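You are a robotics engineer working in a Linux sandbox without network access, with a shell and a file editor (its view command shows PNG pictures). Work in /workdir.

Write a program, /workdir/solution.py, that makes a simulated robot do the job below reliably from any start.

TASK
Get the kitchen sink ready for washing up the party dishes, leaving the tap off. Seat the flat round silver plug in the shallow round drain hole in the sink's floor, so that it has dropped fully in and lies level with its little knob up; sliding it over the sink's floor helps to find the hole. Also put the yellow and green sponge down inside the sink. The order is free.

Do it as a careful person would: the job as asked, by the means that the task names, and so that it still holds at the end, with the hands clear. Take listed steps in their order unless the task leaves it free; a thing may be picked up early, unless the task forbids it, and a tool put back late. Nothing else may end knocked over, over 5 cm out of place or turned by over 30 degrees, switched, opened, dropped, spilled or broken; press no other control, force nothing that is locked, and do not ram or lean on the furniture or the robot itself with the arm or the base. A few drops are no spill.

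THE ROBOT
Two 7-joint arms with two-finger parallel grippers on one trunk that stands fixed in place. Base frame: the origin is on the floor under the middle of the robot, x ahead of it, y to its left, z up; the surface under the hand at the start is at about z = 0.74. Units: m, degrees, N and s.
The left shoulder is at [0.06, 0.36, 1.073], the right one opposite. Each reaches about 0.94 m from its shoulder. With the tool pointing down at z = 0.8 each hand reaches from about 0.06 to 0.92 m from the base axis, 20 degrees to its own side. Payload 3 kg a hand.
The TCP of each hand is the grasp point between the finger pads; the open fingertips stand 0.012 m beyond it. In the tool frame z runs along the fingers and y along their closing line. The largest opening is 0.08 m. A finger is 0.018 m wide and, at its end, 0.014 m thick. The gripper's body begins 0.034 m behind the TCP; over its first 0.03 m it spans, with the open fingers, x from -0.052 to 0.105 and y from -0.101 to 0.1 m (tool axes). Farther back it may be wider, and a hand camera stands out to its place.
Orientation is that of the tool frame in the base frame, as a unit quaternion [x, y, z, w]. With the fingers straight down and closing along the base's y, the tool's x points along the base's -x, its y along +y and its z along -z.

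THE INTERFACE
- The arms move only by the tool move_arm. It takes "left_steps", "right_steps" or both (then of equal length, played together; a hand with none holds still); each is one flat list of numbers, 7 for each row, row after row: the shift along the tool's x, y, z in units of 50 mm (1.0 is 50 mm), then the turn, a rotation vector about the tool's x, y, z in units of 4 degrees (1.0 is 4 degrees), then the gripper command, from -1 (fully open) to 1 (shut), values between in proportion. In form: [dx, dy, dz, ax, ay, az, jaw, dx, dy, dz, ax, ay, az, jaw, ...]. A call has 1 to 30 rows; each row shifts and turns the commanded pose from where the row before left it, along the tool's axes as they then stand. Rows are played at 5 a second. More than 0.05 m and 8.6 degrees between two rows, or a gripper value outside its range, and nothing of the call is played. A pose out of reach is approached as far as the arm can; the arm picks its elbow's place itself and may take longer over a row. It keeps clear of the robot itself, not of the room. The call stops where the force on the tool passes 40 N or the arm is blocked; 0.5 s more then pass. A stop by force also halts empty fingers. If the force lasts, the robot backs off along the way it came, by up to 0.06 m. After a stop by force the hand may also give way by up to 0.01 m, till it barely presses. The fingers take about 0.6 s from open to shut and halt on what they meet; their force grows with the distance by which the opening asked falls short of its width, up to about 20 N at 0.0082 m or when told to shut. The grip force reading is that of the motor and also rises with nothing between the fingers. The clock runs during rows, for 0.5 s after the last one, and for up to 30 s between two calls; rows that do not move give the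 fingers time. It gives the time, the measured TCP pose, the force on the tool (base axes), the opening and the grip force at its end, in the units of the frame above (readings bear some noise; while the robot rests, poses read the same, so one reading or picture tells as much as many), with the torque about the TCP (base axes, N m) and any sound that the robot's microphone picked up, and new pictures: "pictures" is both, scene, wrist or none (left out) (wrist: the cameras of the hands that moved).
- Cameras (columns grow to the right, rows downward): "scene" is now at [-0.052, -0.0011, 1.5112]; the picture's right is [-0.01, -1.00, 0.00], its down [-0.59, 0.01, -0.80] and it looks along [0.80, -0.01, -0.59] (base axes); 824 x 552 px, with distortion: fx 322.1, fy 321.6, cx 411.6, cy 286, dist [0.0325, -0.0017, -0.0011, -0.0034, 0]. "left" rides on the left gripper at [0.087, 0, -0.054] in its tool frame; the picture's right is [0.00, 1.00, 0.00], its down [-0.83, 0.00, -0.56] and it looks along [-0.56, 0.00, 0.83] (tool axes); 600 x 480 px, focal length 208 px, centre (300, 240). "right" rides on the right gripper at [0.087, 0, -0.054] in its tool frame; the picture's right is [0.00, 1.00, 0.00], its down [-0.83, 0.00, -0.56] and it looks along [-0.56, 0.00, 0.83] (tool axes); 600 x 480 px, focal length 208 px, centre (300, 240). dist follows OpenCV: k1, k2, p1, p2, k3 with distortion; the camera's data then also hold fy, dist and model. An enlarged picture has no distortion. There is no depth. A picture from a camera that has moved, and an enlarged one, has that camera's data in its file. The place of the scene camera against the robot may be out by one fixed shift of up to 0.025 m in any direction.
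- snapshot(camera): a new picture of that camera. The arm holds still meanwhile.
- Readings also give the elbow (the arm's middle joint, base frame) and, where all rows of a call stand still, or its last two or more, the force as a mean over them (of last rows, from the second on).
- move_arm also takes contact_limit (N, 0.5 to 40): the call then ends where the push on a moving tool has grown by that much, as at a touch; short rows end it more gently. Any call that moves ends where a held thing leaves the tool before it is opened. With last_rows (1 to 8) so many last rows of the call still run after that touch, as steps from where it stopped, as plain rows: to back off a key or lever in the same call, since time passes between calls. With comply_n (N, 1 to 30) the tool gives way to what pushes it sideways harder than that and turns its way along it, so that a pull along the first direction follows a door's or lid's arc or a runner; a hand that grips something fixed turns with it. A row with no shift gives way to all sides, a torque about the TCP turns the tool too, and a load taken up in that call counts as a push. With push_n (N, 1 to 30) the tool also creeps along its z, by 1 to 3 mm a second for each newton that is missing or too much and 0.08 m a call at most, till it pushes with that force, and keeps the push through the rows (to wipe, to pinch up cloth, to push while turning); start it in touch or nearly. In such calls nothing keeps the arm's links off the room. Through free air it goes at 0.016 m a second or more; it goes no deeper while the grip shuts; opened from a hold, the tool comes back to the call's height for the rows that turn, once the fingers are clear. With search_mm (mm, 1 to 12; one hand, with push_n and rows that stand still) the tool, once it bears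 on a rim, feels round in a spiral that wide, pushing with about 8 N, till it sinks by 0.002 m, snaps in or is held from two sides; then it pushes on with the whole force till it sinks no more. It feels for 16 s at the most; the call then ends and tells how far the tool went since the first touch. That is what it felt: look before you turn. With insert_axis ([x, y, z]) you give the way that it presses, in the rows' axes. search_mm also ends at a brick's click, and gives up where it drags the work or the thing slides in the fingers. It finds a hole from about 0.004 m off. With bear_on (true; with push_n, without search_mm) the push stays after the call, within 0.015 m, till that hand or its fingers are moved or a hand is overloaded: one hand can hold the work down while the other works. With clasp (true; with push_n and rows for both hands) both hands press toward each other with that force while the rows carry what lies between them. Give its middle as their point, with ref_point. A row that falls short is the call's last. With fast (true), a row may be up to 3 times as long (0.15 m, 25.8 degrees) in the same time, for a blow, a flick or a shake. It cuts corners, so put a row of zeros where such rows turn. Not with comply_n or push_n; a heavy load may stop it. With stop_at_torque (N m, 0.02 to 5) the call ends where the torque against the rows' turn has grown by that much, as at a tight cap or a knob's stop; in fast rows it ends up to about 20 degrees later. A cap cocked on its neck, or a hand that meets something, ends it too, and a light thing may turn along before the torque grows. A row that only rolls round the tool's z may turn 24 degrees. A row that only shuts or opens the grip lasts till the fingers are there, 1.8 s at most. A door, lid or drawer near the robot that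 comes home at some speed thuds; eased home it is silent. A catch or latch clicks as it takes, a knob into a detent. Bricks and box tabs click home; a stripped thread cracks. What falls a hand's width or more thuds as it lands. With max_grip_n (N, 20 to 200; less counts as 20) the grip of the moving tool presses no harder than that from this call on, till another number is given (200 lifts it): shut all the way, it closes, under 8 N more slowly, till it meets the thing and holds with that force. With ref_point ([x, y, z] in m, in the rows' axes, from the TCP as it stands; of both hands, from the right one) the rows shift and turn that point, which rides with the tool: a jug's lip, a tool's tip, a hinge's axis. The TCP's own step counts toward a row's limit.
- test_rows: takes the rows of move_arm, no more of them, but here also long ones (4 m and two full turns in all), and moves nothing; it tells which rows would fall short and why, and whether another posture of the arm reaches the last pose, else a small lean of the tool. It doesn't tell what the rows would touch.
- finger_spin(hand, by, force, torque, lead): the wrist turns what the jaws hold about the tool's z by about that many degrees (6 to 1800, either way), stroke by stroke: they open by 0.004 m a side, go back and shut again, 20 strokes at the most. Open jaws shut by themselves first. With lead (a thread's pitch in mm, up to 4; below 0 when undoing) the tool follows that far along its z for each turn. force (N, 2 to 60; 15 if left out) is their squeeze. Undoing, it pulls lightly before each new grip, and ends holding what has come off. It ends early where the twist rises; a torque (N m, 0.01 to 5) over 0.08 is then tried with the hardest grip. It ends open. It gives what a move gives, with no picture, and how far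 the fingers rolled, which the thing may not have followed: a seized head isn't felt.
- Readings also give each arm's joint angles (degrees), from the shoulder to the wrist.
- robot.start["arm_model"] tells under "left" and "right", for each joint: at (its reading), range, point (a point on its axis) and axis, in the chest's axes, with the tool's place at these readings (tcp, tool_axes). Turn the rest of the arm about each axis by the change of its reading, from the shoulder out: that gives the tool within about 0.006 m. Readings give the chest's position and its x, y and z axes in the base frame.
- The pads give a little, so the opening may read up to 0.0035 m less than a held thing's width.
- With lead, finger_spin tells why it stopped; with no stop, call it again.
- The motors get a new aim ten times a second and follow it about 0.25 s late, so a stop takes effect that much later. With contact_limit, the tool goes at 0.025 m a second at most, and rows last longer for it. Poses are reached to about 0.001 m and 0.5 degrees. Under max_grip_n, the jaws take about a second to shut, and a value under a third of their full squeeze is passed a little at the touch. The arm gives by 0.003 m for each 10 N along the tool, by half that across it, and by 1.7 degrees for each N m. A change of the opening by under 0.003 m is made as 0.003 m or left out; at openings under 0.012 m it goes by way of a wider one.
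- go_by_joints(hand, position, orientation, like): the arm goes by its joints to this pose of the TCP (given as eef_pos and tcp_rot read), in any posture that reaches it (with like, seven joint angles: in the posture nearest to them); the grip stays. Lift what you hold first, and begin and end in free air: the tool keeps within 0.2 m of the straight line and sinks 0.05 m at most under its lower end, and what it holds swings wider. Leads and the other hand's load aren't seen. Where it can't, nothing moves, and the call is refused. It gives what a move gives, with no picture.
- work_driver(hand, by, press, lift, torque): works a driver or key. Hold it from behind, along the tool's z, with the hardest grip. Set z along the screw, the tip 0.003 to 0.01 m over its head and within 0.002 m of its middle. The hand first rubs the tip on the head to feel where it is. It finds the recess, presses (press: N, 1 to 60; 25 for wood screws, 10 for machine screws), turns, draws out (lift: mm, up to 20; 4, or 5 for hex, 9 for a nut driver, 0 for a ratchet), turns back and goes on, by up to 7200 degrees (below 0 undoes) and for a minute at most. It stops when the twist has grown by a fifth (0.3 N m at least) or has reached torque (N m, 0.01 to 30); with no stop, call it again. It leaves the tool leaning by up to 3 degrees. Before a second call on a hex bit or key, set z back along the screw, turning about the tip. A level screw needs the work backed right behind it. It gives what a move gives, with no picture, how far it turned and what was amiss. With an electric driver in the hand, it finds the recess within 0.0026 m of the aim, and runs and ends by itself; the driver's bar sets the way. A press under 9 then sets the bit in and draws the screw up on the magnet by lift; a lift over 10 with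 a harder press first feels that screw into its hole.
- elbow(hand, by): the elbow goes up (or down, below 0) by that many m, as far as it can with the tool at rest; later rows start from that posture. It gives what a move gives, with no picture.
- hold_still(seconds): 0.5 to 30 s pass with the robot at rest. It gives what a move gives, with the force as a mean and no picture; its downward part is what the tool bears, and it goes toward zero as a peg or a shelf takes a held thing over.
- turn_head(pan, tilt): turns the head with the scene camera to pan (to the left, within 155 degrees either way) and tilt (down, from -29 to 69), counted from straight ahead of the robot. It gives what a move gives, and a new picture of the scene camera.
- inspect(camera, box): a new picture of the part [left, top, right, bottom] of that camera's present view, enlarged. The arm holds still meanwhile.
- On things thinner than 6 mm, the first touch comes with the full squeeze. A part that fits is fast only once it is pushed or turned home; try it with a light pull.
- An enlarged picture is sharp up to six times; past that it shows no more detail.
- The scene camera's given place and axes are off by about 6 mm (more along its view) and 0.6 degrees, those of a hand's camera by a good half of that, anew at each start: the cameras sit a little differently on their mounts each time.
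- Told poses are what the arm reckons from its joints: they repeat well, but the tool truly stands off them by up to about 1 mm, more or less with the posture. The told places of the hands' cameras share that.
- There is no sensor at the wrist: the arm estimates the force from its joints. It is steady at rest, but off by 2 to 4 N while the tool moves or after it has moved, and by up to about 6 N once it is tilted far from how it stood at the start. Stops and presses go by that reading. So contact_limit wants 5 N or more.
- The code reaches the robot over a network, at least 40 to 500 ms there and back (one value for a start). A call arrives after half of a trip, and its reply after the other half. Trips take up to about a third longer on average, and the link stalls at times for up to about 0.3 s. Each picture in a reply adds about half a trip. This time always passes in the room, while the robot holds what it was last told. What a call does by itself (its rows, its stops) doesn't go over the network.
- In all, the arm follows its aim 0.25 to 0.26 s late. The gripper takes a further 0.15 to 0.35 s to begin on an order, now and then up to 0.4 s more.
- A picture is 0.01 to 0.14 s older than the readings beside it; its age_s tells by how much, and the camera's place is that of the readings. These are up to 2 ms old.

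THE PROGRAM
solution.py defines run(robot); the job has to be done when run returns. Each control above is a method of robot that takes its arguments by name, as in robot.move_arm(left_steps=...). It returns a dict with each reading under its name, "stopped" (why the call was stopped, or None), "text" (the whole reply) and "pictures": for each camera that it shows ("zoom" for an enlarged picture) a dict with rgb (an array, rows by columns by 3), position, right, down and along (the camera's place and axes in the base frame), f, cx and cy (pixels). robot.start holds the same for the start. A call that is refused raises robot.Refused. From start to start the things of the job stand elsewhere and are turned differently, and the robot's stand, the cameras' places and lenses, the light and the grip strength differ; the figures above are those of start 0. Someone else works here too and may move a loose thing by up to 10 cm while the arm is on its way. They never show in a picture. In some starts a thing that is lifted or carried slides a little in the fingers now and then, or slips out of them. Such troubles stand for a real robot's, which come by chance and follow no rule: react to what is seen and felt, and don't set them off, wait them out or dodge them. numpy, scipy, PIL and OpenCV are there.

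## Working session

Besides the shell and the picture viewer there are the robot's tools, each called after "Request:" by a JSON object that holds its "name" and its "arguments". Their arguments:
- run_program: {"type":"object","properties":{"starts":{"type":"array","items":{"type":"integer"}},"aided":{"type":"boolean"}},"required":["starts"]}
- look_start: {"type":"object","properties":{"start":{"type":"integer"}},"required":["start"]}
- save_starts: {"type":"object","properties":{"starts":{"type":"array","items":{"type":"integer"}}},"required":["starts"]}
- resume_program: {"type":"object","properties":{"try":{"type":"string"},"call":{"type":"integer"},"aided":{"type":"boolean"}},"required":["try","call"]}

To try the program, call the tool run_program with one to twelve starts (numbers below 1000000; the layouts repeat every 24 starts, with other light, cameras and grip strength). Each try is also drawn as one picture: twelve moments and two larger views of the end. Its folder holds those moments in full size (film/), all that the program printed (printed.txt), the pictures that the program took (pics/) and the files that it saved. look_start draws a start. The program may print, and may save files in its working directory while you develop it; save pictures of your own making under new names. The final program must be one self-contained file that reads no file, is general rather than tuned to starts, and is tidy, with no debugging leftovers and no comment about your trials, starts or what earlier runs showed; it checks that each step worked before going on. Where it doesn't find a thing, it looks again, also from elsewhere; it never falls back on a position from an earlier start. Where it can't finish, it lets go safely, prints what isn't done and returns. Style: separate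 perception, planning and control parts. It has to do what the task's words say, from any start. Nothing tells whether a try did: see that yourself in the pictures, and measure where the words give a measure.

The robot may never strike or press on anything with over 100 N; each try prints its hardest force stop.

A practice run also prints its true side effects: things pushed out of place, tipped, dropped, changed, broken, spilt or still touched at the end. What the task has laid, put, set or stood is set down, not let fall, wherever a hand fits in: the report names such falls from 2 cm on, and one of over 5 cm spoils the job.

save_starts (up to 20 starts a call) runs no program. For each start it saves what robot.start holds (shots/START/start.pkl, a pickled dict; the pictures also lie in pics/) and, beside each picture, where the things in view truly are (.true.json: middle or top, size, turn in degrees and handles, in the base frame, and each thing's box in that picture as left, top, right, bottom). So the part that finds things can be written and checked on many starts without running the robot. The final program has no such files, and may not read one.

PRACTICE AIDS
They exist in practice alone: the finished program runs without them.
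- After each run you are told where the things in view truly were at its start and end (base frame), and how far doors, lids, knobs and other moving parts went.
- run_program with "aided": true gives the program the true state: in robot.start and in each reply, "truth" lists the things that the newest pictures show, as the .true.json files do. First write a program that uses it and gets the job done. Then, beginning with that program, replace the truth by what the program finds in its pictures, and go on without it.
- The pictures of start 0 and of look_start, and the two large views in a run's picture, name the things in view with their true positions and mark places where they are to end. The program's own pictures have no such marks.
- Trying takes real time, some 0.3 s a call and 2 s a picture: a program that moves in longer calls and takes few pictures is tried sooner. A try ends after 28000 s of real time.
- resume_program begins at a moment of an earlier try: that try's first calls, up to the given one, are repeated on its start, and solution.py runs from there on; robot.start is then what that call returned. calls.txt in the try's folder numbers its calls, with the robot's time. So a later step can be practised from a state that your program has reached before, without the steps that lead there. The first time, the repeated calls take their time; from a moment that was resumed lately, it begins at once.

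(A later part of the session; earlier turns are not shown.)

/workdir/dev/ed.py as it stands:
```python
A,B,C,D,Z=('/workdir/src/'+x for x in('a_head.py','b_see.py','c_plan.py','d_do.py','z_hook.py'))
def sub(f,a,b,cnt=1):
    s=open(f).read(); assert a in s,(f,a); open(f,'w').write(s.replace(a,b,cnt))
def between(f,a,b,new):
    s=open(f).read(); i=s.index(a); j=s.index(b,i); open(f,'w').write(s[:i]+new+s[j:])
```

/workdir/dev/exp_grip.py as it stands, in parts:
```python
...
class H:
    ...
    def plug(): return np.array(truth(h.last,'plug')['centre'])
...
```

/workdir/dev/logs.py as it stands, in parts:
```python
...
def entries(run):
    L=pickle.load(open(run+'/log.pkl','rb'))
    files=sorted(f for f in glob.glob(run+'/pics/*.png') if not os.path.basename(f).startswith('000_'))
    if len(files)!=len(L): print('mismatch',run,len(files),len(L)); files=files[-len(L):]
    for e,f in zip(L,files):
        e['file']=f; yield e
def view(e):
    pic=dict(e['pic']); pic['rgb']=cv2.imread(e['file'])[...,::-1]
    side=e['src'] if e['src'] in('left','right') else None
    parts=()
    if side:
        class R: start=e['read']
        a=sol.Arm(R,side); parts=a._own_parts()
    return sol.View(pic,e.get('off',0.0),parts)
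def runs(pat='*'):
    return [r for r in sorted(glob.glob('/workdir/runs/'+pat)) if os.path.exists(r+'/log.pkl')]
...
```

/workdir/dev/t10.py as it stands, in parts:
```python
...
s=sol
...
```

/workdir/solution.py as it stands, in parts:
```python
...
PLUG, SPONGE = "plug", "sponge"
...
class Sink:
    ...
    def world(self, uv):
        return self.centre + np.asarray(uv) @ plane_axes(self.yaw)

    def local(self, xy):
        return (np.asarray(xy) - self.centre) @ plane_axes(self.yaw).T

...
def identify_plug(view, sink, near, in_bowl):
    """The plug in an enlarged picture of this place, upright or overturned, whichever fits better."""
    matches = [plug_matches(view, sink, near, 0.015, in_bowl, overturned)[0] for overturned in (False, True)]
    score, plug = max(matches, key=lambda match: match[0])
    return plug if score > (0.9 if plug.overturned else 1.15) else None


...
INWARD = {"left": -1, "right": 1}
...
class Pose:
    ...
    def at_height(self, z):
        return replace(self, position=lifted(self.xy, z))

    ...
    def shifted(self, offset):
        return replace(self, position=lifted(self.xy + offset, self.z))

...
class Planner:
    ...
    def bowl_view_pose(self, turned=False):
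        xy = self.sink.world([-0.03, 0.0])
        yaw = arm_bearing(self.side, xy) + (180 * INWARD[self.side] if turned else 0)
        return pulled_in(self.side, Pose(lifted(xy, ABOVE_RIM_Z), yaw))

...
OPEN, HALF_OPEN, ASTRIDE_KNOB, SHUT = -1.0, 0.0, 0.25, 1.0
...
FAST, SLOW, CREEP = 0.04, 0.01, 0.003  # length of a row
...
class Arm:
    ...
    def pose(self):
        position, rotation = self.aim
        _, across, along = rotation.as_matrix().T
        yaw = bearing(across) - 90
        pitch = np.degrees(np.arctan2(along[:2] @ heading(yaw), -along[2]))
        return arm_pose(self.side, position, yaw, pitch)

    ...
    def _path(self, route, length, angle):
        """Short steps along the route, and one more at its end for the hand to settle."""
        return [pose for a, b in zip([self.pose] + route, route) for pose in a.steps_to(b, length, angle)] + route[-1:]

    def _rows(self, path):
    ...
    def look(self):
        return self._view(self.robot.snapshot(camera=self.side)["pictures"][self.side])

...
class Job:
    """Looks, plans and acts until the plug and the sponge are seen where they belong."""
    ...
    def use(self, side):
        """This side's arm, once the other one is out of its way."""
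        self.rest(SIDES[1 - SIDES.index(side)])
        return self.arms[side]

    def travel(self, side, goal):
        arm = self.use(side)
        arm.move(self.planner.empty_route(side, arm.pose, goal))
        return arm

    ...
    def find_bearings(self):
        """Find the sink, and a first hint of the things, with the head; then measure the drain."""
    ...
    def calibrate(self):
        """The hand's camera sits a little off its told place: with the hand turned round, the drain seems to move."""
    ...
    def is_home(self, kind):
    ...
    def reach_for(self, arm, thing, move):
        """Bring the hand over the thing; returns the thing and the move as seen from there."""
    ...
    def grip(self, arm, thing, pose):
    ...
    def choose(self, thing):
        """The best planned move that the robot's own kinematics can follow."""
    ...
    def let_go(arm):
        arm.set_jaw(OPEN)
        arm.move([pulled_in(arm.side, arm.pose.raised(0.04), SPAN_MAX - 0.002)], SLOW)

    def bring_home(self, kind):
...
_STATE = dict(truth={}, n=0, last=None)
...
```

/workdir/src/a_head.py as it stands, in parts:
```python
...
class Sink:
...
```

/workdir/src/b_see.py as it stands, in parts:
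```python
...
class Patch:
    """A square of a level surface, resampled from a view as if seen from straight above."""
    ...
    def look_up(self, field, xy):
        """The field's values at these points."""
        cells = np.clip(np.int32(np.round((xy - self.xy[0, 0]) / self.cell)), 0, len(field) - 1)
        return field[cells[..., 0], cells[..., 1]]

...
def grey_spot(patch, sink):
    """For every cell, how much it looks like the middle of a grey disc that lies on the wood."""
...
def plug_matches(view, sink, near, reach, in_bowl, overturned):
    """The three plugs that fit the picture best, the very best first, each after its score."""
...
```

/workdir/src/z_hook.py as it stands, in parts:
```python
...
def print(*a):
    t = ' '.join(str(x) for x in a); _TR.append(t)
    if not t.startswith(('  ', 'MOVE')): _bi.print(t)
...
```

View /workdir/runs/028_start203/film.png

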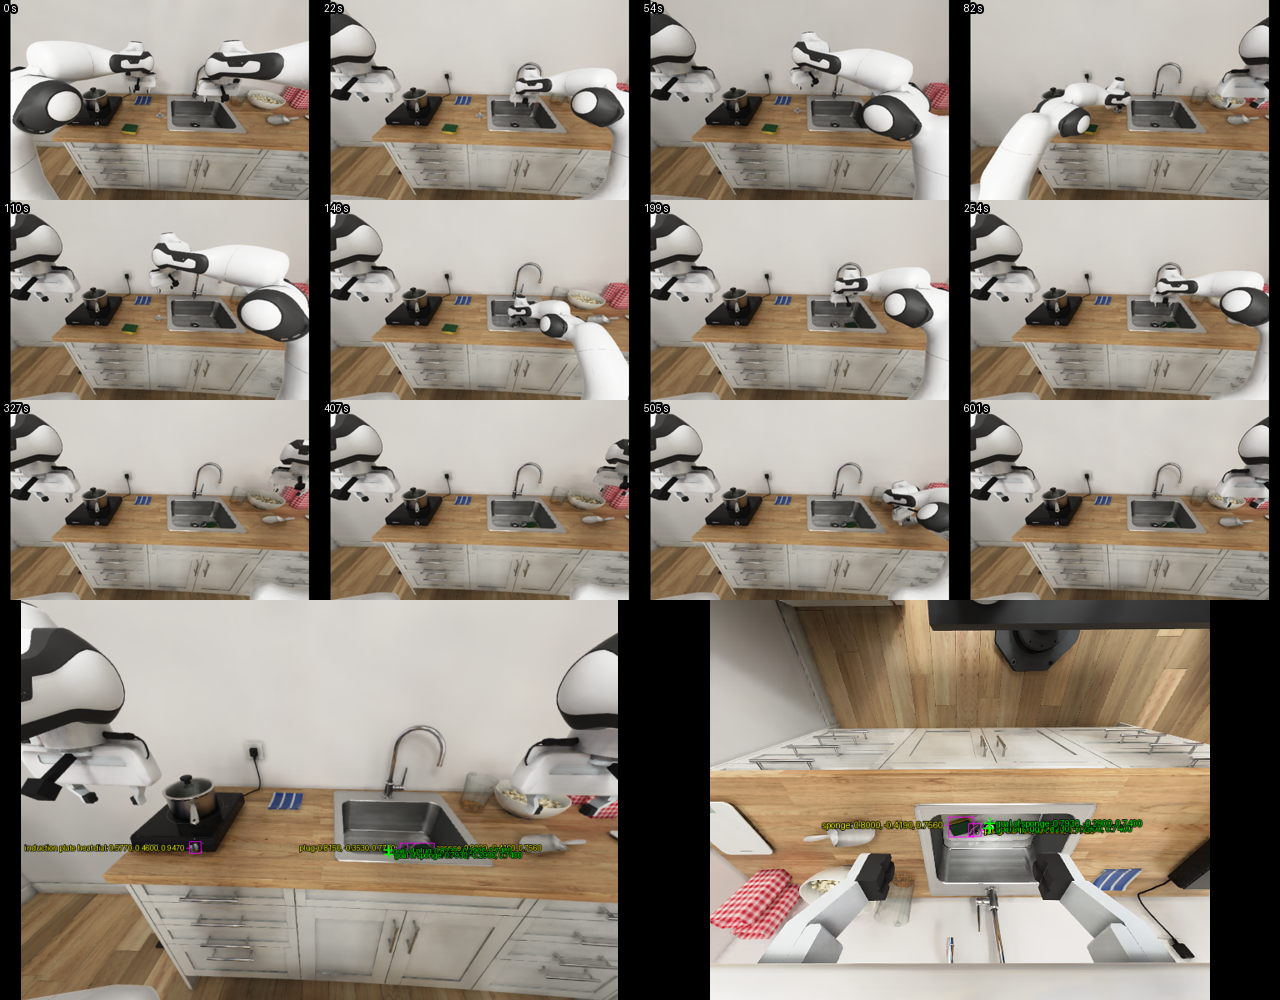

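```bash
cd /workdir && cat dev/logs.py; cat dev/t16.py; cat build.sh; cut -c1-220 runs/028_start7/trace.txt | tail -22; nproc
```

```text
"""Load the logged views of a run: yields (entry, View, file)"""
import pickle,glob,json,os,sys,numpy as np,cv2
sys.path.insert(0,'/workdir')
import importlib
def S():
    src=''.join(open('/workdir/src/'+f).read() for f in ('a_head.py','b_see.py','c_plan.py','d_do.py'))
    import types; m=types.ModuleType('sol'); sys.modules['sol']=m; exec(compile(src,'sol','exec'),m.__dict__); return m
sol=S()
from scipy.spatial.transform import Rotation
def entries(run):
    L=pickle.load(open(run+'/log.pkl','rb'))
    files=sorted(f for f in glob.glob(run+'/pics/*.png') if not os.path.basename(f).startswith('000_'))
    if len(files)!=len(L): print('mismatch',run,len(files),len(L)); files=files[-len(L):]
    for e,f in zip(L,files):
        e['file']=f; yield e
def view(e):
    pic=dict(e['pic']); pic['rgb']=cv2.imread(e['file'])[...,::-1]
    side=e['src'] if e['src'] in('left','right') else None
    parts=()
    if side:
        class R: start=e['read']
        a=sol.Arm(R,side); parts=a._own_parts()
    return sol.View(pic,e.get('off',0.0),parts)
def runs(pat='*'):
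    return [r for r in sorted(glob.glob('/workdir/runs/'+pat)) if os.path.exists(r+'/log.pkl')]
if __name__=='__main__':
    for r in runs(sys.argv[1]):
        for e in entries(r):
            s=e['src']; rd=e['read']
            print(e['file'][14:],[(c[0],c[5]) for c in e['calls']], s in('left','right') and (rd[s+'_eef_pos'],rd[s+'_gripper_width']))
import sys,time; sys.path.insert(0,'/workdir/dev')
from logs import *; s=sol
from multiprocessing import Pool
def one(r):
    out=[]
    for e in entries(r):
        if e['cam']!='zoom': continue
        t=e['truth'].get('plug')
        v=None
        for c in e['calls']:
            if c[0] not in('find_plug','drain'): continue
            sink=s.Sink(c[1],c[2]); v=v or view(e); near=c[3]
            if c[0]=='drain':
                near=near+0.025*s.heading(np.random.rand()*360)
            U=s.plug_matches(v,sink,near,0.015,c[5],False)[0]; O=s.plug_matches(v,sink,near,0.015,c[5],True)[0]
            there=t is not None and np.linalg.norm(near-t['centre'][:2])<0.02
            dist=9 if t is None else np.linalg.norm(near-t['centre'][:2])
            out.append((e['file'][14:],c[0],c[5],there,dist,U[0],O[0],np.linalg.norm(near-sink.drain)))
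    return out
if __name__=='__main__':
    R=sum(Pool(2).map(one,runs('019*')+runs('021*')+runs('014*')),[])
    pickle.dump(R,open('/tmp/t16.pkl','wb'))
    for bowl in (True,False):
        for there in (True,False):
            S=[r for r in R if r[2]==bowl and r[3]==there]
            U=np.array([r[5] for r in S]);O=np.array([r[6] for r in S])
            print('bowl',bowl,'plug there',there,len(S),'upright',np.round(np.percentile(U,[0,10,50,90,100]),2),'over',np.round(np.percentile(O,[0,10,50,90,100]),2),'over-up',np.round(np.percentile(O-U,[50,90,100]),2))
            for r in sorted(S,key=lambda r:-(r[6]-r[5] if there else r[6]))[:5]: print('    ',r[0],r[1],'dist %.3f U %.2f O %.2f offdrain %.3f'%r[4:])
#!/bin/bash
# build.sh [final|log|truth]
cd /workdir
cat src/a_head.py src/b_see.py src/c_plan.py src/d_do.py > solution.py
case $1 in
 log) sed 's/@TRUTH@/False/' src/z_hook.py >> solution.py;;
 truth) sed 's/@TRUTH@/True/' src/z_hook.py >> solution.py;;
esac
python3 -c "import solution" && wc -l solution.py
    in place plug True err [-1.0, -0.7] true [0.823, 0.343, 0.753] tilt 0 top None
  #111 t220.3 l rows 1  -> [0.8219, 0.3417, 0.7671] w 0.0397 F [2.6, -2.6, -0.6] E [0.38, 0.35, 1.14] 
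  #112 t222.1 l rows 7 6 -> [0.8225, 0.3417, 0.7587] w 0.0397 F [0.9, 0.9, -0.5] E [0.38, 0.35, 1.14] stopped in row 6 (left hand): the force on the tool changed by as much as was asked; the c
  #113 t223.5 l rows 4 6 -> [0.8223, 0.3418, 0.7587] w 0.0397 F [0.6, 1.4, -0.7] E [0.38, 0.35, 1.14] stopped in row 4 (left hand): the force on the tool changed by as much as was asked; the c
  #114 t224.5 l rows 2  -> [0.8224, 0.342, 0.7598] w 0.0397 F [1.2, 0.9, -1.0] E [0.38, 0.35, 1.14] 
  #115 t225.7 l rows 1  -> [0.8225, 0.342, 0.7599] w 0.0198 F [1.4, 1.0, -0.3] E [0.38, 0.35, 1.14] 
  #116 t228.5 l rows 11  -> [0.6674, 0.4439, 0.9546] w 0.0198 F [2.7, -0.8, -2.5] E [0.24, 0.38, 1.35] 
  #117 t230.1 l rows 5  -> [0.7985, 0.3562, 0.9549] w 0.0797 F [0.6, -0.7, -2.0] E [0.33, 0.36, 1.26] 
  #118 t231.9 l rows 6  -> [0.7981, 0.3573, 0.9951] w 0.0797 F [1.3, -0.6, -2.3] E [0.32, 0.36, 1.27] 
  #119 t233.7 l rows 6  -> [0.7797, 0.2995, 1.0001] w 0.0797 F [-1.5, -1.3, -3.2] E [0.31, 0.34, 1.28] 
DROP 0 call 120 landed ([0.142, 0.08], 0.771, 39)
  #121 t234.9 l rows 2  -> [0.7798, 0.2996, 0.9999] w 0.0797 F [-1.5, -1.2, -3.3] E [0.31, 0.34, 1.28] 
    see drain [0.8222 0.3414] err [ 0.2 -0.6]
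    see #124 plug zoom bowl None true [0.845, 0.477, 0.771] tilt 39 top None
    see #125 plug zoom bowl (array([0.848 , 0.4776]), True, np.float64(90.0)) err [3.0, 0.6] true [0.845, 0.477, 0.771] tilt 39 top None
    see #125 sponge bowl r0.260 [0.7138 0.3839] err [-1.2, -1.1] yaw 0 h 0.032 true [0.715, 0.385, 0.756] tilt None top 0.772
Neither hand can get at the plug.
=> FAIL ([0.142, 0.08], 0.771, 39) took 1 s
NOT HOME, stop
  #126 t240.9 l rows 20  -> [0.3586, 0.4212, 1.2673] w 0.0797 F [1.9, -0.4, -0.5] E [-0.1, 0.36, 1.36] 
  #127 t241.9 l rows 2  -> [0.3602, 0.4197, 1.2704] w 0.0797 F [-0.4, 0.0, -3.3] E [-0.1, 0.36, 1.36] 
Not done: the plug is not seated in the drain.
2
```

```bash
cd /workdir && cat > dev/t18.py <<'EOF'
import sys,time; sys.path.insert(0,'/workdir/dev')
from logs import *; s=sol
from multiprocessing import Pool
def one(r):
    out=[]
    for e in entries(r):
        if e['cam']!='zoom': continue
        t=e['truth'].get('plug')
        for c in e['calls']:
            if c[0]!='find_plug' or c[5]: continue
            sink=s.Sink(c[1],c[2]); v=view(e); near=c[3]
            U=s.plug_matches(v,sink,near,0.015,False,False)[0]; O=s.plug_matches(v,sink,near,0.015,False,True)[0]
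            p=s.Patch(v,near,0.075,s.WORKTOP_Z); g=p.look_up(s.grey_spot(p,sink),U[1].xy)
            p=s.Patch(v,near,0.075,s.WORKTOP_Z+s.OVERTURNED_MIDDLE); go=p.look_up(s.grey_spot(p,sink),O[1].xy)
            dist=9 if t is None else np.linalg.norm(near-t['centre'][:2])
            out.append((e['file'][14:],dist,U[0],g,O[0],go))
    return out
if __name__=='__main__':
    R=sum(Pool(2).map(one,runs('019*')+runs('021*')+runs('014*')+runs('028*')+runs('023*')),[])
    for there in (True,False):
        S=[r for r in R if (r[1]<0.02)==there]
        A=np.array([r[2:] for r in S]); q=[0,5,25,50,90,100]
        print('there',there,len(S))
        for n,x in (('U',A[:,0]),('grey',A[:,1]),('Uedge',A[:,0]-A[:,1]),('O',A[:,2]),('Oedge',A[:,2]-A[:,3])): print('  ',n,np.round(np.percentile(x,q),2))
        for r in sorted(S,key=lambda r:r[2] if there else -r[2])[:12]: print('    ',r[0],'dist %.3f U %.2f g %.2f O %.2f g %.2f'%r[1:])
EOF
python3 dev/t18.py
```

```text
there True 96
   U [1.76 1.86 2.07 2.15 2.29 2.37]
   grey [0.88 0.94 0.98 0.99 1.   1.  ]
   Uedge [0.8  0.93 1.1  1.16 1.3  1.38]
   O [0.76 1.17 1.47 1.61 1.75 1.83]
   Oedge [0.31 0.39 0.54 0.66 0.79 0.88]
     021_start220/pics/093_zoom.png dist 0.005 U 1.76 g 0.90 O 1.26 g 0.72
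     014_start18/pics/064_zoom.png dist 0.003 U 1.76 g 0.97 O 1.25 g 0.87
     014_start18/pics/011_zoom.png dist 0.001 U 1.79 g 0.95 O 1.23 g 0.79
     014_start18/pics/041_zoom.png dist 0.002 U 1.80 g 0.96 O 1.13 g 0.75
     014_start18/pics/107_zoom.png dist 0.014 U 1.86 g 0.88 O 1.18 g 0.75
     014_start105/pics/089_zoom.png dist 0.002 U 1.86 g 0.92 O 0.76 g 0.43
     021_start215/pics/019_zoom.png dist 0.004 U 1.87 g 0.91 O 1.35 g 0.90
     014_start18/pics/135_zoom.png dist 0.002 U 1.88 g 0.95 O 1.20 g 0.74
     014_start18/pics/076_zoom.png dist 0.001 U 1.89 g 0.95 O 1.07 g 0.67
     019_start210/pics/019_zoom.png dist 0.005 U 1.91 g 0.96 O 1.23 g 0.84
     019_start210/pics/031_zoom.png dist 0.004 U 1.94 g 0.95 O 0.94 g 0.63
     014_start100/pics/014_zoom.png dist 0.005 U 1.94 g 0.97 O 1.41 g 0.87
there False 20
   U [0.25 0.26 0.54 0.88 0.94 1.02]
   grey [-0.05 -0.03  0.31  0.52  0.64  0.64]
   Uedge [0.22 0.24 0.29 0.3  0.37 0.57]
   O [0.34 0.39 0.52 1.01 1.05 1.07]
   Oedge [0.17 0.22 0.36 0.39 0.46 0.54]
     028_start203/pics/241_zoom.png dist 0.464 U 1.02 g 0.45 O 0.52 g 0.30
     028_start203/pics/213_zoom.png dist 0.428 U 0.94 g 0.63 O 1.07 g 0.67
     028_start203/pics/308_zoom.png dist 0.396 U 0.94 g 0.64 O 1.04 g 0.65
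     028_start203/pics/321_zoom.png dist 0.396 U 0.94 g 0.64 O 1.06 g 0.67
     028_start203/pics/268_zoom.png dist 0.394 U 0.94 g 0.64 O 1.03 g 0.66
     028_start203/pics/256_zoom.png dist 0.395 U 0.93 g 0.64 O 1.02 g 0.64
     028_start203/pics/242_zoom.png dist 0.426 U 0.93 g 0.63 O 1.04 g 0.67
     028_start203/pics/200_zoom.png dist 0.428 U 0.93 g 0.64 O 1.03 g 0.65
     028_start203/pics/184_zoom.png dist 0.455 U 0.93 g 0.63 O 1.04 g 0.63
     028_start203/pics/227_zoom.png dist 0.427 U 0.92 g 0.63 O 1.02 g 0.63
     028_start203/pics/171_zoom.png dist 0.457 U 0.84 g 0.49 O 1.01 g 0.53
     028_start203/pics/282_zoom.png dist 0.401 U 0.83 g 0.54 O 1.02 g 0.55
```

```bash
cd /workdir && cp -r src src_v4 && python3 - <<'EOF'
import sys; sys.path.insert(0,'dev')
from ed import *
sub(B,"""    return plug if score > (0.9 if plug.overturned else 1.15) else None""",
"""    least_in_bowl = 0.9 if plug.overturned else 1.15
    return plug if score > (least_in_bowl if in_bowl else 1.35) else None""")
EOF
cat > dev/exp_drop.py <<'EOF'


# ---- dev: plug only; drop it into the bowl again and again, and let the job recover it
def _drops(robot, job, n=NDROPS):
    rng = np.random.default_rng(SEED + int(abs(robot.start['left_eef_pos'][0]) * 1e4))
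    pl = job.planner
    def truth():
        t = _STATE['truth'].get('plug', {}); c = t.get('centre')
        return c and (np.round(pl.sink.local(c[:2]), 3).tolist(), c[2], t.get('tilt'))
    for k in range(n):
        if not job.is_home(PLUG): print('NOT HOME, stop'); return
        thing = pl.things[PLUG]; move = job.choose(thing); arm = job.use(move.side)
        try:
            thing, move = job.reach_for(arm, thing, move); job.grip(arm, thing, move.contact)
            up = arm.pose.at_height(0.955)
            a = pl.sink.world([rng.uniform(-0.2, 0.0), INWARD[pl.side] * 0.27]); b = pl.sink.drain
            arm.move([up, up.shifted(a - up.xy)])
            rows = arm._rows(arm._path([up.shifted(b - up.xy)], FAST, 7))[arm.side + '_steps']
            for i in range(6 + 7 * int(rng.integers(0, 4)), len(rows), 7): rows[i] = -1.0
            arm.reading = robot.move_arm(**{arm.side + '_steps': rows}); arm.aim = arm.measured; arm.jaw = OPEN
        except Mishap as e: print('drop', e)
        job.let_go(arm); job.expected[PLUG] = arm.pose.xy; job.fallen.add(PLUG)
        job.travel(pl.side, pl.bowl_view_pose()).look(); t0 = arm.reading['time']
        print('DROP', k, 'call', _STATE['n'], 'landed', truth())
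        pl.things.pop(PLUG)
        job.bring_home(PLUG)
        print('=> home' if job.is_home(PLUG) else '=> FAIL', truth(), 'took %.0f s' % (job.arms[pl.side].reading['time'] - t0))
def _w(self):
    self.find_bearings(); self.calibrate(); self.bring_home(PLUG); _drops(self.robot, self)
Job.work = _w
ATTEMPTS = 6
EOF
./build.sh log; sed 's/NDROPS/6/; s/SEED/1/' dev/exp_drop.py >> solution.py; python3 -c "import solution"
```

```text
1371 solution.py
```

Request:
{"name": "run_program", "arguments": {"starts": [0,1,2,3,4,5,7,8], "aided": true}}

```text
start 0: the program ran to its end; ended at 560 s after 354 calls; force stops 0; side effects: kitchen sink drain1 plug was dropped, not set down; picture: runs/029_start0/film.png
truly, at the start (base frame, m): plug middle [0.815, 0.141, 0.923], turned 96.0 degrees; kitchen sink plug hole top [0.823, -0.29, 0.74], turned -90.0 degrees; sponge middle [0.682, 0.1, 0.926]; sink bowl inside top [0.793, -0.29, 0.74], turned -90.0 degrees; induction plate heat dial middle [0.577, 0.46, 0.947], turned to 210.0 degrees (shut 210.0, open 0.0); saucepan middle [0.701, 0.498, 1.024], turned -150.0 degrees; saucepan lid middle [0.773, 0.54, 1.09], turned -150.0 degrees; dish cloth middle [0.958, 0.21, 0.913], its own corners [[0.882, 0.287, 0.911], [0.881, 0.28, 0.913], [0.885, 0.281, 0.914], [0.889, 0.284, 0.916]], 27% lying open; tap spout middle [0.989, -0.357, 1.182], turned to 60.0 degrees (shut 0.0, open 60.0); induction plate middle [0.753, 0.54, 0.942], turned -90.0 degrees; top left drawer middle [0.725, 0.403, 0.778], slid to 0.0 (shut 0.0, open 0.475)
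truly, at the end (base frame, m): plug middle [0.824, -0.292, 0.753], turned 73.0 degrees; kitchen sink plug hole top [0.823, -0.29, 0.74], turned -90.0 degrees; sponge middle [0.682, 0.1, 0.926]; sink bowl inside top [0.793, -0.29, 0.74], turned -90.0 degrees; induction plate heat dial middle [0.577, 0.46, 0.947], turned to 210.0 degrees (shut 210.0, open 0.0)
truly, parts that move: induction plate heat dial turns from 210 (shut) to 0 (open) degrees: 210 at the start, 210 to 210 on the way, 210 at the end; tap spout turns from 0 (shut) to 60 (open) degrees: 60 at the start, 60 to 60 on the way, 60 at the end; top left drawer slides from 0 (shut) to 475 (open) mm: 0 at the start, 0 to 0 on the way, 0 at the end; tap lever turns from 0 (shut) to 40 (open) degrees: 0 at the start, 0 to 0 on the way, 0 at the end; second left drawer slides from 0 (shut) to 475 (open) mm: 0 at the start, 0 to 0 on the way, 0 at the end; right sink cupboard door turns from 0 (shut) to 94 (open) degrees: 0 at the start, 0 to 0 on the way, 0 at the end
drop it slipped out of the fingers
DROP 0 call 86 landed ([0.032, 0.001], 0.753, 0)
=> home ([0.031, -0.002], 0.753, 0) took 31 s
drop it slipped out of the fingers
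DROP 1 call 127 landed ([0.022, -0.013], 0.753, 0)
=> home ([0.032, -0.002], 0.753, 0) took 32 s
drop it slipped out of the fingers
DROP 2 call 168 landed ([-0.015, -0.184], 0.753, 0)
Trying the plug again: it slipped out of the fingers.
=> home ([0.032, -0.001], 0.753, 0) took 103 s
drop it slipped out of the fingers
DROP 3 call 244 landed ([0.029, -0.002], 0.753, 0)
=> home ([0.031, -0.001], 0.753, 0) took 31 s
drop it slipped out of the fingers
DROP 4 call 285 landed ([0.032, -0.004], 0.753, 0)
=> home ([0.03, -0.001], 0.753, 0) took 31 s
drop it slipped out of the fingers
DROP 5 call 326 landed ([0.031, -0.002], 0.753, 0)
=> home ([0.031, -0.002], 0.753, 0) took 30 s
Not done: the sponge is not in the sink.

start 1: the program ran to its end; ended at 620 s after 420 calls; force stops 0; side effects: kitchen sink drain1 plug was dropped, not set down; picture: runs/029_start1/film.png
truly, at the start (base frame, m): plug middle [0.597, 0.01, 0.923], turned -18.0 degrees; kitchen sink plug hole top [0.823, -0.39, 0.74], turned -90.0 degrees; sponge middle [0.693, 0.14, 0.926]; sink bowl inside top [0.793, -0.39, 0.74], turned -90.0 degrees; induction plate heat dial middle [0.577, 0.36, 0.947], turned to 210.0 degrees (shut 210.0, open 0.0); tap spout middle [0.989, -0.457, 1.182], turned to 60.0 degrees (shut 0.0, open 60.0)
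truly, at the end (base frame, m): plug middle [0.635, -0.148, 0.926], turned -41.0 degrees; kitchen sink plug hole top [0.823, -0.39, 0.74], turned -90.0 degrees; sponge middle [0.693, 0.14, 0.926]; sink bowl inside top [0.793, -0.39, 0.74], turned -90.0 degrees; induction plate heat dial middle [0.577, 0.36, 0.947], turned to 210.0 degrees (shut 210.0, open 0.0)
truly, parts that move: induction plate heat dial turns from 210 (shut) to 0 (open) degrees: 210 at the start, 210 to 210 on the way, 210 at the end; tap spout turns from 0 (shut) to 60 (open) degrees: 60 at the start, 60 to 60 on the way, 60 at the end; tap lever turns from 0 (shut) to 40 (open) degrees: 0 at the start, 0 to 0 on the way, 0 at the end; top left drawer slides from 0 (shut) to 475 (open) mm: 0 at the start, 0 to 0 on the way, 0 at the end; second left drawer slides from 0 (shut) to 475 (open) mm: 0 at the start, 0 to 0 on the way, 0 at the end; left sink cupboard door turns from 0 (shut) to 94 (open) degrees: 0 at the start, 0 to 0 on the way, 0 at the end
DROP 0 call 55 landed ([-0.137, 0.25], 0.926, 0)
Trying the plug again: it slipped out of the fingers.
Trying the plug again: it is no longer between the fingers.
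Trying the plug again: it slipped out of the fingers.
=> home ([0.033, 0.0], 0.753, 0) took 204 s
drop it is no longer between the fingers
DROP 1 call 197 landed ([0.033, 0.0], 0.753, 0)
Trying the plug again: it is no longer between the fingers.
=> home ([0.03, 0.002], 0.753, 0) took 40 s
DROP 2 call 249 landed ([-0.006, 0.108], 0.753, 0)
=> home ([0.031, 0.001], 0.753, 0) took 63 s
DROP 3 call 313 landed ([-0.0, 0.105], 0.753, 0)
Trying the plug again: it slipped out of the fingers.
=> home ([0.031, 0.0], 0.753, 0) took 52 s
DROP 4 call 373 landed ([-0.162, 0.24], 0.926, 2)
The plug is nowhere to be seen.
=> FAIL ([-0.162, 0.24], 0.926, 2) took 68 s
NOT HOME, stop
Not done: the plug is not seated in the drain.
Not done: the sponge is not in the sink.

start 2: the program ran to its end; ended at 202 s after 115 calls; force stops 0; side effects: none; picture: runs/029_start2/film.png
truly, at the start (base frame, m): plug middle [0.522, -0.03, 0.923], turned -133.0 degrees; kitchen sink plug hole top [0.823, -0.34, 0.74], turned -90.0 degrees; sponge middle [0.581, 0.155, 0.926]; sink bowl inside top [0.793, -0.34, 0.74], turned -90.0 degrees; induction plate heat dial middle [0.577, 0.41, 0.947], turned to 210.0 degrees (shut 210.0, open 0.0); saucepan middle [0.701, 0.448, 1.024], turned -150.0 degrees; saucepan lid middle [0.773, 0.49, 1.09], turned -150.0 degrees
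truly, at the end (base frame, m): plug middle [0.625, -0.096, 0.926], turned -144.0 degrees; kitchen sink plug hole top [0.823, -0.34, 0.74], turned -90.0 degrees; sponge middle [0.581, 0.155, 0.926]; sink bowl inside top [0.793, -0.34, 0.74], turned -90.0 degrees; induction plate heat dial middle [0.577, 0.41, 0.947], turned to 210.0 degrees (shut 210.0, open 0.0)
truly, parts that move: induction plate heat dial turns from 210 (shut) to 0 (open) degrees: 210 at the start, 210 to 210 on the way, 210 at the end; tap lever turns from 0 (shut) to 40 (open) degrees: 0 at the start, 0 to 0 on the way, 0 at the end; tap spout turns from 0 (shut) to 60 (open) degrees: 60 at the start, 60 to 60 on the way, 60 at the end; top left drawer slides from 0 (shut) to 475 (open) mm: 0 at the start, 0 to 0 on the way, 0 at the end
Trying the plug again: it is no longer where it was seen.
DROP 0 call 62 landed ([-0.172, 0.241], 0.926, 1)
The plug is nowhere to be seen.
=> FAIL ([-0.172, 0.241], 0.926, 1) took 78 s
NOT HOME, stop
Not done: the plug is not seated in the drain.
Not done: the sponge is not in the sink.

start 3: the program ran to its end; ended at 258 s after 149 calls; force stops 0; side effects: none; picture: runs/029_start3/film.png
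truly, at the start (base frame, m): plug middle [0.63, -0.008, 0.923], turned 180.0 degrees; kitchen sink plug hole top [0.823, -0.39, 0.74], turned -90.0 degrees; sponge middle [0.77, -0.077, 0.928]; sink bowl inside top [0.793, -0.39, 0.74], turned -90.0 degrees; induction plate heat dial middle [0.577, 0.36, 0.947], turned to 210.0 degrees (shut 210.0, open 0.0)
truly, at the end (base frame, m): plug middle [0.653, -0.153, 0.926], turned 174.0 degrees; kitchen sink plug hole top [0.823, -0.39, 0.74], turned -90.0 degrees; sponge middle [0.77, -0.077, 0.928]; sink bowl inside top [0.793, -0.39, 0.74], turned -90.0 degrees; induction plate heat dial middle [0.577, 0.36, 0.947], turned to 210.0 degrees (shut 210.0, open 0.0)
truly, parts that move: induction plate heat dial turns from 210 (shut) to 0 (open) degrees: 210 at the start, 210 to 210 on the way, 210 at the end; tap lever turns from 0 (shut) to 40 (open) degrees: 0 at the start, 0 to 0 on the way, 0 at the end; tap spout turns from 0 (shut) to 60 (open) degrees: 60 at the start, 60 to 60 on the way, 60 at the end; top left drawer slides from 0 (shut) to 475 (open) mm: 0 at the start, 0 to 0 on the way, 0 at the end; second left drawer slides from 0 (shut) to 475 (open) mm: 0 at the start, 0 to 0 on the way, 0 at the end
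Trying the plug again: it is no longer where it was seen.
Trying the plug again: it slipped out of the fingers.
Trying the plug again: it slipped out of the fingers.
DROP 0 call 100 landed ([-0.139, 0.236], 0.926, 2)
The plug is nowhere to be seen.
=> FAIL ([-0.139, 0.236], 0.926, 2) took 68 s
NOT HOME, stop
Not done: the plug is not seated in the drain.
Not done: the sponge is not in the sink.

start 4: the program ran to its end; ended at 317 s after 192 calls; force stops 0; side effects: none; picture: runs/029_start4/film.png
truly, at the start (base frame, m): plug middle [0.822, 0.079, 0.923], turned 109.0 degrees; kitchen sink plug hole top [0.823, -0.29, 0.74], turned -90.0 degrees; sponge middle [0.767, 0.3, 0.926]; sink bowl inside top [0.793, -0.29, 0.74], turned -90.0 degrees; induction plate heat dial middle [0.577, 0.46, 0.947], turned to 210.0 degrees (shut 210.0, open 0.0); saucepan lid middle [0.773, 0.54, 1.09], turned -150.0 degrees; saucepan middle [0.701, 0.498, 1.024], turned -150.0 degrees
truly, at the end (base frame, m): plug middle [0.776, -0.038, 0.926], turned 106.0 degrees; kitchen sink plug hole top [0.823, -0.29, 0.74], turned -90.0 degrees; sponge middle [0.767, 0.3, 0.926]; sink bowl inside top [0.793, -0.29, 0.74], turned -90.0 degrees; induction plate heat dial middle [0.577, 0.46, 0.947], turned to 210.0 degrees (shut 210.0, open 0.0)
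truly, parts that move: induction plate heat dial turns from 210 (shut) to 0 (open) degrees: 210 at the start, 210 to 210 on the way, 210 at the end; tap lever turns from 0 (shut) to 40 (open) degrees: 0 at the start, 0 to 0 on the way, 0 at the end; tap spout turns from 0 (shut) to 60 (open) degrees: 60 at the start, 60 to 60 on the way, 60 at the end; top left drawer slides from 0 (shut) to 475 (open) mm: 0 at the start, 0 to 0 on the way, 0 at the end; left sink cupboard door turns from 0 (shut) to 94 (open) degrees: 0 at the start, 0 to 0 on the way, 0 at the end; kitchen scale tare button slides from 0 (shut) to 2 (open) mm: -0 at the start, -0 to -0 on the way, -0 at the end
DROP 0 call 86 landed ([-0.02, 0.132], 0.753, 0)
=> home ([0.03, -0.0], 0.753, 0) took 34 s
DROP 1 call 129 landed ([-0.014, 0.254], 0.926, 0)
The plug is nowhere to be seen.
=> FAIL ([-0.014, 0.254], 0.926, 0) took 81 s
NOT HOME, stop
Not done: the plug is not seated in the drain.
Not done: the sponge is not in the sink.

start 5: the program ran to its end; ended at 552 s after 368 calls; force stops 0; side effects: kitchen sink drain1 plug was dropped, not set down; picture: runs/029_start5/film.png
truly, at the start (base frame, m): plug middle [0.659, 0.056, 0.923], turned 161.0 degrees; kitchen sink plug hole top [0.823, -0.34, 0.74], turned -90.0 degrees; sponge middle [0.692, 0.245, 0.926]; sink bowl inside top [0.793, -0.34, 0.74], turned -90.0 degrees; induction plate heat dial middle [0.577, 0.41, 0.947], turned to 210.0 degrees (shut 210.0, open 0.0); saucepan middle [0.701, 0.448, 1.024], turned -150.0 degrees; saucepan lid middle [0.773, 0.49, 1.09], turned -150.0 degrees; tap spout middle [0.989, -0.407, 1.182], turned to 60.0 degrees (shut 0.0, open 60.0); induction plate middle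 [0.753, 0.49, 0.942], turned -90.0 degrees; dish cloth middle [0.958, 0.16, 0.913], its own corners [[0.882, 0.237, 0.911], [0.881, 0.23, 0.913], [0.885, 0.231, 0.914], [0.889, 0.234, 0.916]], 27% lying open; top left drawer middle [0.725, 0.353, 0.778], slid to 0.0 (shut 0.0, open 0.475)
truly, at the end (base frame, m): plug middle [0.823, -0.339, 0.753], turned 180.0 degrees; kitchen sink plug hole top [0.823, -0.34, 0.74], turned -90.0 degrees; sponge middle [0.692, 0.245, 0.926]; sink bowl inside top [0.793, -0.34, 0.74], turned -90.0 degrees; induction plate heat dial middle [0.577, 0.41, 0.947], turned to 210.0 degrees (shut 210.0, open 0.0)
truly, parts that move: induction plate heat dial turns from 210 (shut) to 0 (open) degrees: 210 at the start, 210 to 210 on the way, 210 at the end; tap spout turns from 0 (shut) to 60 (open) degrees: 60 at the start, 60 to 60 on the way, 60 at the end; top left drawer slides from 0 (shut) to 475 (open) mm: 0 at the start, 0 to 0 on the way, 0 at the end; tap lever turns from 0 (shut) to 40 (open) degrees: 0 at the start, 0 to 0 on the way, 0 at the end; second left drawer slides from 0 (shut) to 475 (open) mm: 0 at the start, 0 to 0 on the way, 0 at the end; left sink cupboard door turns from 0 (shut) to 94 (open) degrees: 0 at the start, 0 to 0 on the way, 0 at the end
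Trying the plug again: it slipped out of the fingers.
DROP 0 call 74 landed ([0.01, 0.125], 0.753, 0)
=> home ([0.03, -0.0], 0.753, 0) took 35 s
DROP 1 call 116 landed ([-0.069, 0.171], 0.753, 0)
=> home ([0.03, -0.001], 0.753, 0) took 76 s
DROP 2 call 183 landed ([0.021, 0.112], 0.753, 0)
=> home ([0.032, -0.001], 0.753, 0) took 42 s
drop it slipped out of the fingers
DROP 3 call 229 landed ([0.033, 0.004], 0.753, 0)
=> home ([0.032, -0.001], 0.753, 0) took 27 s
DROP 4 call 270 landed ([-0.029, 0.132], 0.753, 0)
=> home ([0.031, -0.0], 0.753, 0) took 37 s
DROP 5 call 316 landed ([-0.056, 0.133], 0.753, 0)
=> home ([0.031, -0.0], 0.753, 0) took 74 s
Not done: the sponge is not in the sink.

start 7: the program ran to its end; ended at 251 s after 168 calls; force stops 0; side effects: kitchen sink drain1 plug was dropped, not set down; picture: runs/029_start7/film.png
truly, at the start (base frame, m): plug middle [0.458, 0.489, 0.923], turned -148.0 degrees; kitchen sink plug hole top [0.822, 0.342, 0.74], turned -45.0 degrees; sponge middle [0.3, 0.499, 0.926]; sink bowl inside top [0.801, 0.32, 0.74], turned -45.0 degrees; induction plate heat dial middle [0.118, 0.698, 0.947], turned to 210.0 degrees (shut 210.0, open 0.0); saucepan middle [0.179, 0.813, 1.024], turned -105.0 degrees; dish cloth middle [0.564, 0.791, 0.913], its own corners [[0.456, 0.791, 0.911], [0.46, 0.786, 0.913], [0.463, 0.789, 0.914], [0.463, 0.794, 0.916]], 27% lying open; saucepan lid middle [0.2, 0.893, 1.09], turned -105.0 degrees; top left drawer middle [0.263, 0.762, 0.778], slid to 0.0 (shut 0.0, open 0.475)
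truly, at the end (base frame, m): plug middle [0.859, 0.287, 0.753], turned -147.0 degrees; kitchen sink plug hole top [0.822, 0.342, 0.74], turned -45.0 degrees; sponge middle [0.3, 0.499, 0.926]; sink bowl inside top [0.801, 0.32, 0.74], turned -45.0 degrees
truly, parts that move: induction plate heat dial turns from 210 (shut) to 0 (open) degrees: 210 at the start, 210 to 210 on the way, 210 at the end; top left drawer slides from 0 (shut) to 475 (open) mm: 0 at the start, 0 to 0 on the way, 0 at the end; tap lever turns from 0 (shut) to 40 (open) degrees: 0 at the start, 0 to 0 on the way, 0 at the end; tap spout turns from 0 (shut) to 60 (open) degrees: 60 at the start, 60 to 60 on the way, 60 at the end; second left drawer slides from 0 (shut) to 475 (open) mm: 0 at the start, 0 to 0 on the way, 0 at the end; right sink cupboard door turns from 0 (shut) to 94 (open) degrees: 0 at the start, 0 to 0 on the way, 0 at the end
drop it slipped out of the fingers
DROP 0 call 55 landed ([0.029, 0.006], 0.753, 0)
=> home ([0.031, -0.0], 0.753, 0) took 29 s
drop the arm fell short
DROP 1 call 97 landed ([-0.015, -0.089], 0.753, 0)
=> home ([0.031, -0.0], 0.753, 0) took 62 s
drop the arm fell short
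DROP 2 call 161 landed ([0.017, -0.064], 0.753, 0)
Neither hand can get at the plug.
=> FAIL ([0.017, -0.064], 0.753, 0) took 1 s
NOT HOME, stop
Not done: the plug is not seated in the drain.
Not done: the sponge is not in the sink.

start 8: the program ran to its end; ended at 509 s after 274 calls; force stops 0; side effects: none; picture: runs/029_start8/film.png
truly, at the start (base frame, m): plug middle [0.784, 0.097, 0.923], turned -108.0 degrees; kitchen sink plug hole top [0.823, -0.39, 0.74], turned -90.0 degrees; sponge middle [0.614, 0.119, 0.926]; sink bowl inside top [0.793, -0.39, 0.74], turned -90.0 degrees; induction plate heat dial middle [0.577, 0.36, 0.947], turned to 210.0 degrees (shut 210.0, open 0.0); saucepan middle [0.701, 0.398, 1.024], turned -150.0 degrees; saucepan lid middle [0.773, 0.44, 1.09], turned -150.0 degrees; induction plate middle [0.753, 0.44, 0.942], turned -90.0 degrees; top left drawer middle [0.725, 0.303, 0.778], slid to 0.0 (shut 0.0, open 0.475); dish cloth middle [0.958, 0.11, 0.913], its own corners [[0.882, 0.187, 0.911], [0.881, 0.18, 0.913], [0.885, 0.181, 0.914], [0.889, 0.184, 0.916]], 27% lying open
truly, at the end (base frame, m): plug middle [0.623, -0.164, 0.926], turned -107.0 degrees; kitchen sink plug hole top [0.823, -0.39, 0.74], turned -90.0 degrees; sponge middle [0.614, 0.119, 0.926]; sink bowl inside top [0.793, -0.39, 0.74], turned -90.0 degrees; induction plate heat dial middle [0.577, 0.36, 0.947], turned to 210.0 degrees (shut 210.0, open 0.0)
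truly, parts that move: induction plate heat dial turns from 210 (shut) to 0 (open) degrees: 210 at the start, 210 to 210 on the way, 210 at the end; top left drawer slides from 0 (shut) to 475 (open) mm: 0 at the start, 0 to 0 on the way, 0 at the end; tap lever turns from 0 (shut) to 40 (open) degrees: 0 at the start, 0 to 0 on the way, 0 at the end; tap spout turns from 0 (shut) to 60 (open) degrees: 60 at the start, 60 to 60 on the way, 60 at the end; second left drawer slides from 0 (shut) to 475 (open) mm: 0 at the start, 0 to 0 on the way, 0 at the end
Trying the plug again: it is no longer where it was seen.
Trying the plug again: it slipped out of the fingers.
drop it slipped out of the fingers
DROP 0 call 150 landed ([0.028, 0.001], 0.753, 0)
=> home ([0.03, -0.0], 0.753, 0) took 29 s
DROP 1 call 191 landed ([-0.166, 0.228], 0.926, 1)
Trying the plug again: it is no longer where it was seen.
Trying the plug again: it is no longer where it was seen.
The plug is nowhere to be seen.
=> FAIL ([-0.166, 0.228], 0.926, 1) took 156 s
NOT HOME, stop
Not done: the plug is not seated in the drain.
Not done: the sponge is not in the sink.
```

```bash
cd /workdir && cat dev/mont.py; for s in 2 4 8; do echo == $s; awk '/^DROP/{f=1} f' runs/029_start$s/trace.txt | grep -v '^  #' | cut -c1-200 | tail -22; done
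```

```text
import cv2,numpy as np,sys
def mont(files,out,cols=3,w=600,h=480):
    ims=[]
    for f in files:
        im=cv2.imread(f) if isinstance(f,str) else f
        s=min(w/im.shape[1],h/im.shape[0]); im=cv2.resize(im,None,fx=s,fy=s,interpolation=cv2.INTER_AREA if s<1 else cv2.INTER_CUBIC)
        t=np.zeros((h,w,3),np.uint8); t[:im.shape[0],:im.shape[1]]=im[:h,:w]
        if isinstance(f,str): cv2.putText(t,'/'.join(f.split('/')[-3::2]),(4,14),0,0.45,(0,0,255),1)
        ims.append(t)
    while len(ims)%cols: ims.append(np.zeros((h,w,3),np.uint8))
    cv2.imwrite(out,np.vstack([np.hstack(ims[i:i+cols]) for i in range(0,len(ims),cols)]))
if __name__=='__main__':
    a=sys.argv[1:]; cols=3; w=600
    if a[0].isdigit(): cols=int(a.pop(0))
    if a[0].isdigit(): w=int(a.pop(0))
    mont(a,'/tmp/m.png',cols,w,w*4//5)
== 2
    see #94 plug zoom top None true [0.625, -0.096, 0.926] tilt 1 top None
    see #95 plug zoom top None true [0.625, -0.096, 0.926] tilt 1 top None
    see #95 sponge top r0.350 [0.5795 0.1527] err [-1.5, -2.3] yaw 0 h 0.032 true [0.581, 0.155, 0.926] tilt None top 0.942
    see #98 plug zoom top None true [0.625, -0.096, 0.926] tilt 1 top None
    see #99 plug zoom top None true [0.625, -0.096, 0.926] tilt 1 top None
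    see #100 plug zoom top None true [0.625, -0.096, 0.926] tilt 1 top None
    see #101 plug zoom top None true [0.625, -0.096, 0.926] tilt 1 top None
    see #102 plug zoom top None true [0.625, -0.096, 0.926] tilt 1 top None
    see #103 plug zoom top None true [0.625, -0.096, 0.926] tilt 1 top None
    see #103 sponge top r0.350 None true [0.581, 0.155, 0.926] tilt None top 0.942
    see #108 plug zoom top None true [0.625, -0.096, 0.926] tilt 1 top None
    see #109 plug zoom top None true [0.625, -0.096, 0.926] tilt 1 top None
    see #110 plug zoom top None true [0.625, -0.096, 0.926] tilt 1 top None
    see #111 plug zoom top None true [0.625, -0.096, 0.926] tilt 1 top None
    see #112 plug zoom top None true [0.625, -0.096, 0.926] tilt 1 top None
    see #113 plug zoom top None true [0.625, -0.096, 0.926] tilt 1 top None
    see #113 sponge top r0.350 [0.576  0.1538] err [-5.0, -1.2] yaw 0 h 0.032 true [0.581, 0.155, 0.926] tilt None top 0.942
The plug is nowhere to be seen.
=> FAIL ([-0.172, 0.241], 0.926, 1) took 78 s
NOT HOME, stop
Not done: the plug is not seated in the drain.
Not done: the sponge is not in the sink.
== 4
    see #166 plug zoom top None true [0.776, -0.038, 0.926] tilt 0 top None
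    see #167 plug zoom top None true [0.776, -0.038, 0.926] tilt 0 top None
    see #167 sponge top r0.350 [0.7668 0.3034] err [-0.2, 3.4] yaw 0 h 0.032 true [0.767, 0.3, 0.926] tilt None top 0.942
    see #173 plug zoom top None true [0.776, -0.038, 0.926] tilt 0 top None
    see #174 plug zoom top None true [0.776, -0.038, 0.926] tilt 0 top None
    see #175 plug zoom top None true [0.776, -0.038, 0.926] tilt 0 top None
    see #176 plug zoom top None true [0.776, -0.038, 0.926] tilt 0 top None
    see #177 plug zoom top None true [0.776, -0.038, 0.926] tilt 0 top None
    see #178 plug zoom top None true [0.776, -0.038, 0.926] tilt 0 top None
    see #178 sponge top r0.350 None true [0.767, 0.3, 0.926] tilt None top 0.942
    see #185 plug zoom top None true [0.776, -0.038, 0.926] tilt 0 top None
    see #186 plug zoom top None true [0.776, -0.038, 0.926] tilt 0 top None
    see #187 plug zoom top None true [0.776, -0.038, 0.926] tilt 0 top None
    see #188 plug zoom top None true [0.776, -0.038, 0.926] tilt 0 top None
    see #189 plug zoom top None true [0.776, -0.038, 0.926] tilt 0 top None
    see #190 plug zoom top None true [0.776, -0.038, 0.926] tilt 0 top None
    see #190 sponge top r0.350 [0.7681 0.2977] err [1.1, -2.3] yaw 0 h 0.032 true [0.767, 0.3, 0.926] tilt None top 0.942
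The plug is nowhere to be seen.
=> FAIL ([-0.014, 0.254], 0.926, 0) took 81 s
NOT HOME, stop
Not done: the plug is not seated in the drain.
Not done: the sponge is not in the sink.
== 8
    see #246 sponge bowl r0.260 None true [0.614, 0.119, 0.926] tilt None top 0.942
    see drain [ 0.823  -0.3886] err [-0.   1.4]
    see #250 sponge bowl r0.260 None true [0.614, 0.119, 0.926] tilt None top 0.942
    see #257 plug zoom top None true [0.623, -0.164, 0.926] tilt 1 top None
    see #258 plug zoom top None true [0.623, -0.164, 0.926] tilt 1 top None
    see #259 plug zoom top None true [0.623, -0.164, 0.926] tilt 1 top None
    see #260 plug zoom top None true [0.623, -0.164, 0.926] tilt 1 top None
    see #261 plug zoom top None true [0.623, -0.164, 0.926] tilt 1 top None
    see #262 plug zoom top None true [0.623, -0.164, 0.926] tilt 1 top None
    see #262 sponge top r0.350 [0.6159 0.1126] err [1.9, -6.4] yaw 0 h 0.032 true [0.614, 0.119, 0.926] tilt None top 0.942
    see #267 plug zoom top None true [0.623, -0.164, 0.926] tilt 1 top None
    see #268 plug zoom top None true [0.623, -0.164, 0.926] tilt 1 top None
    see #269 plug zoom top None true [0.623, -0.164, 0.926] tilt 1 top None
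    see #270 plug zoom top None true [0.623, -0.164, 0.926] tilt 1 top None
    see #271 plug zoom top None true [0.623, -0.164, 0.926] tilt 1 top None
    see #272 plug zoom top None true [0.623, -0.164, 0.926] tilt 1 top None
    see #272 sponge top r0.350 None true [0.614, 0.119, 0.926] tilt None top 0.942
The plug is nowhere to be seen.
=> FAIL ([-0.166, 0.228], 0.926, 1) took 156 s
NOT HOME, stop
Not done: the plug is not seated in the drain.
Not done: the sponge is not in the sink.
```

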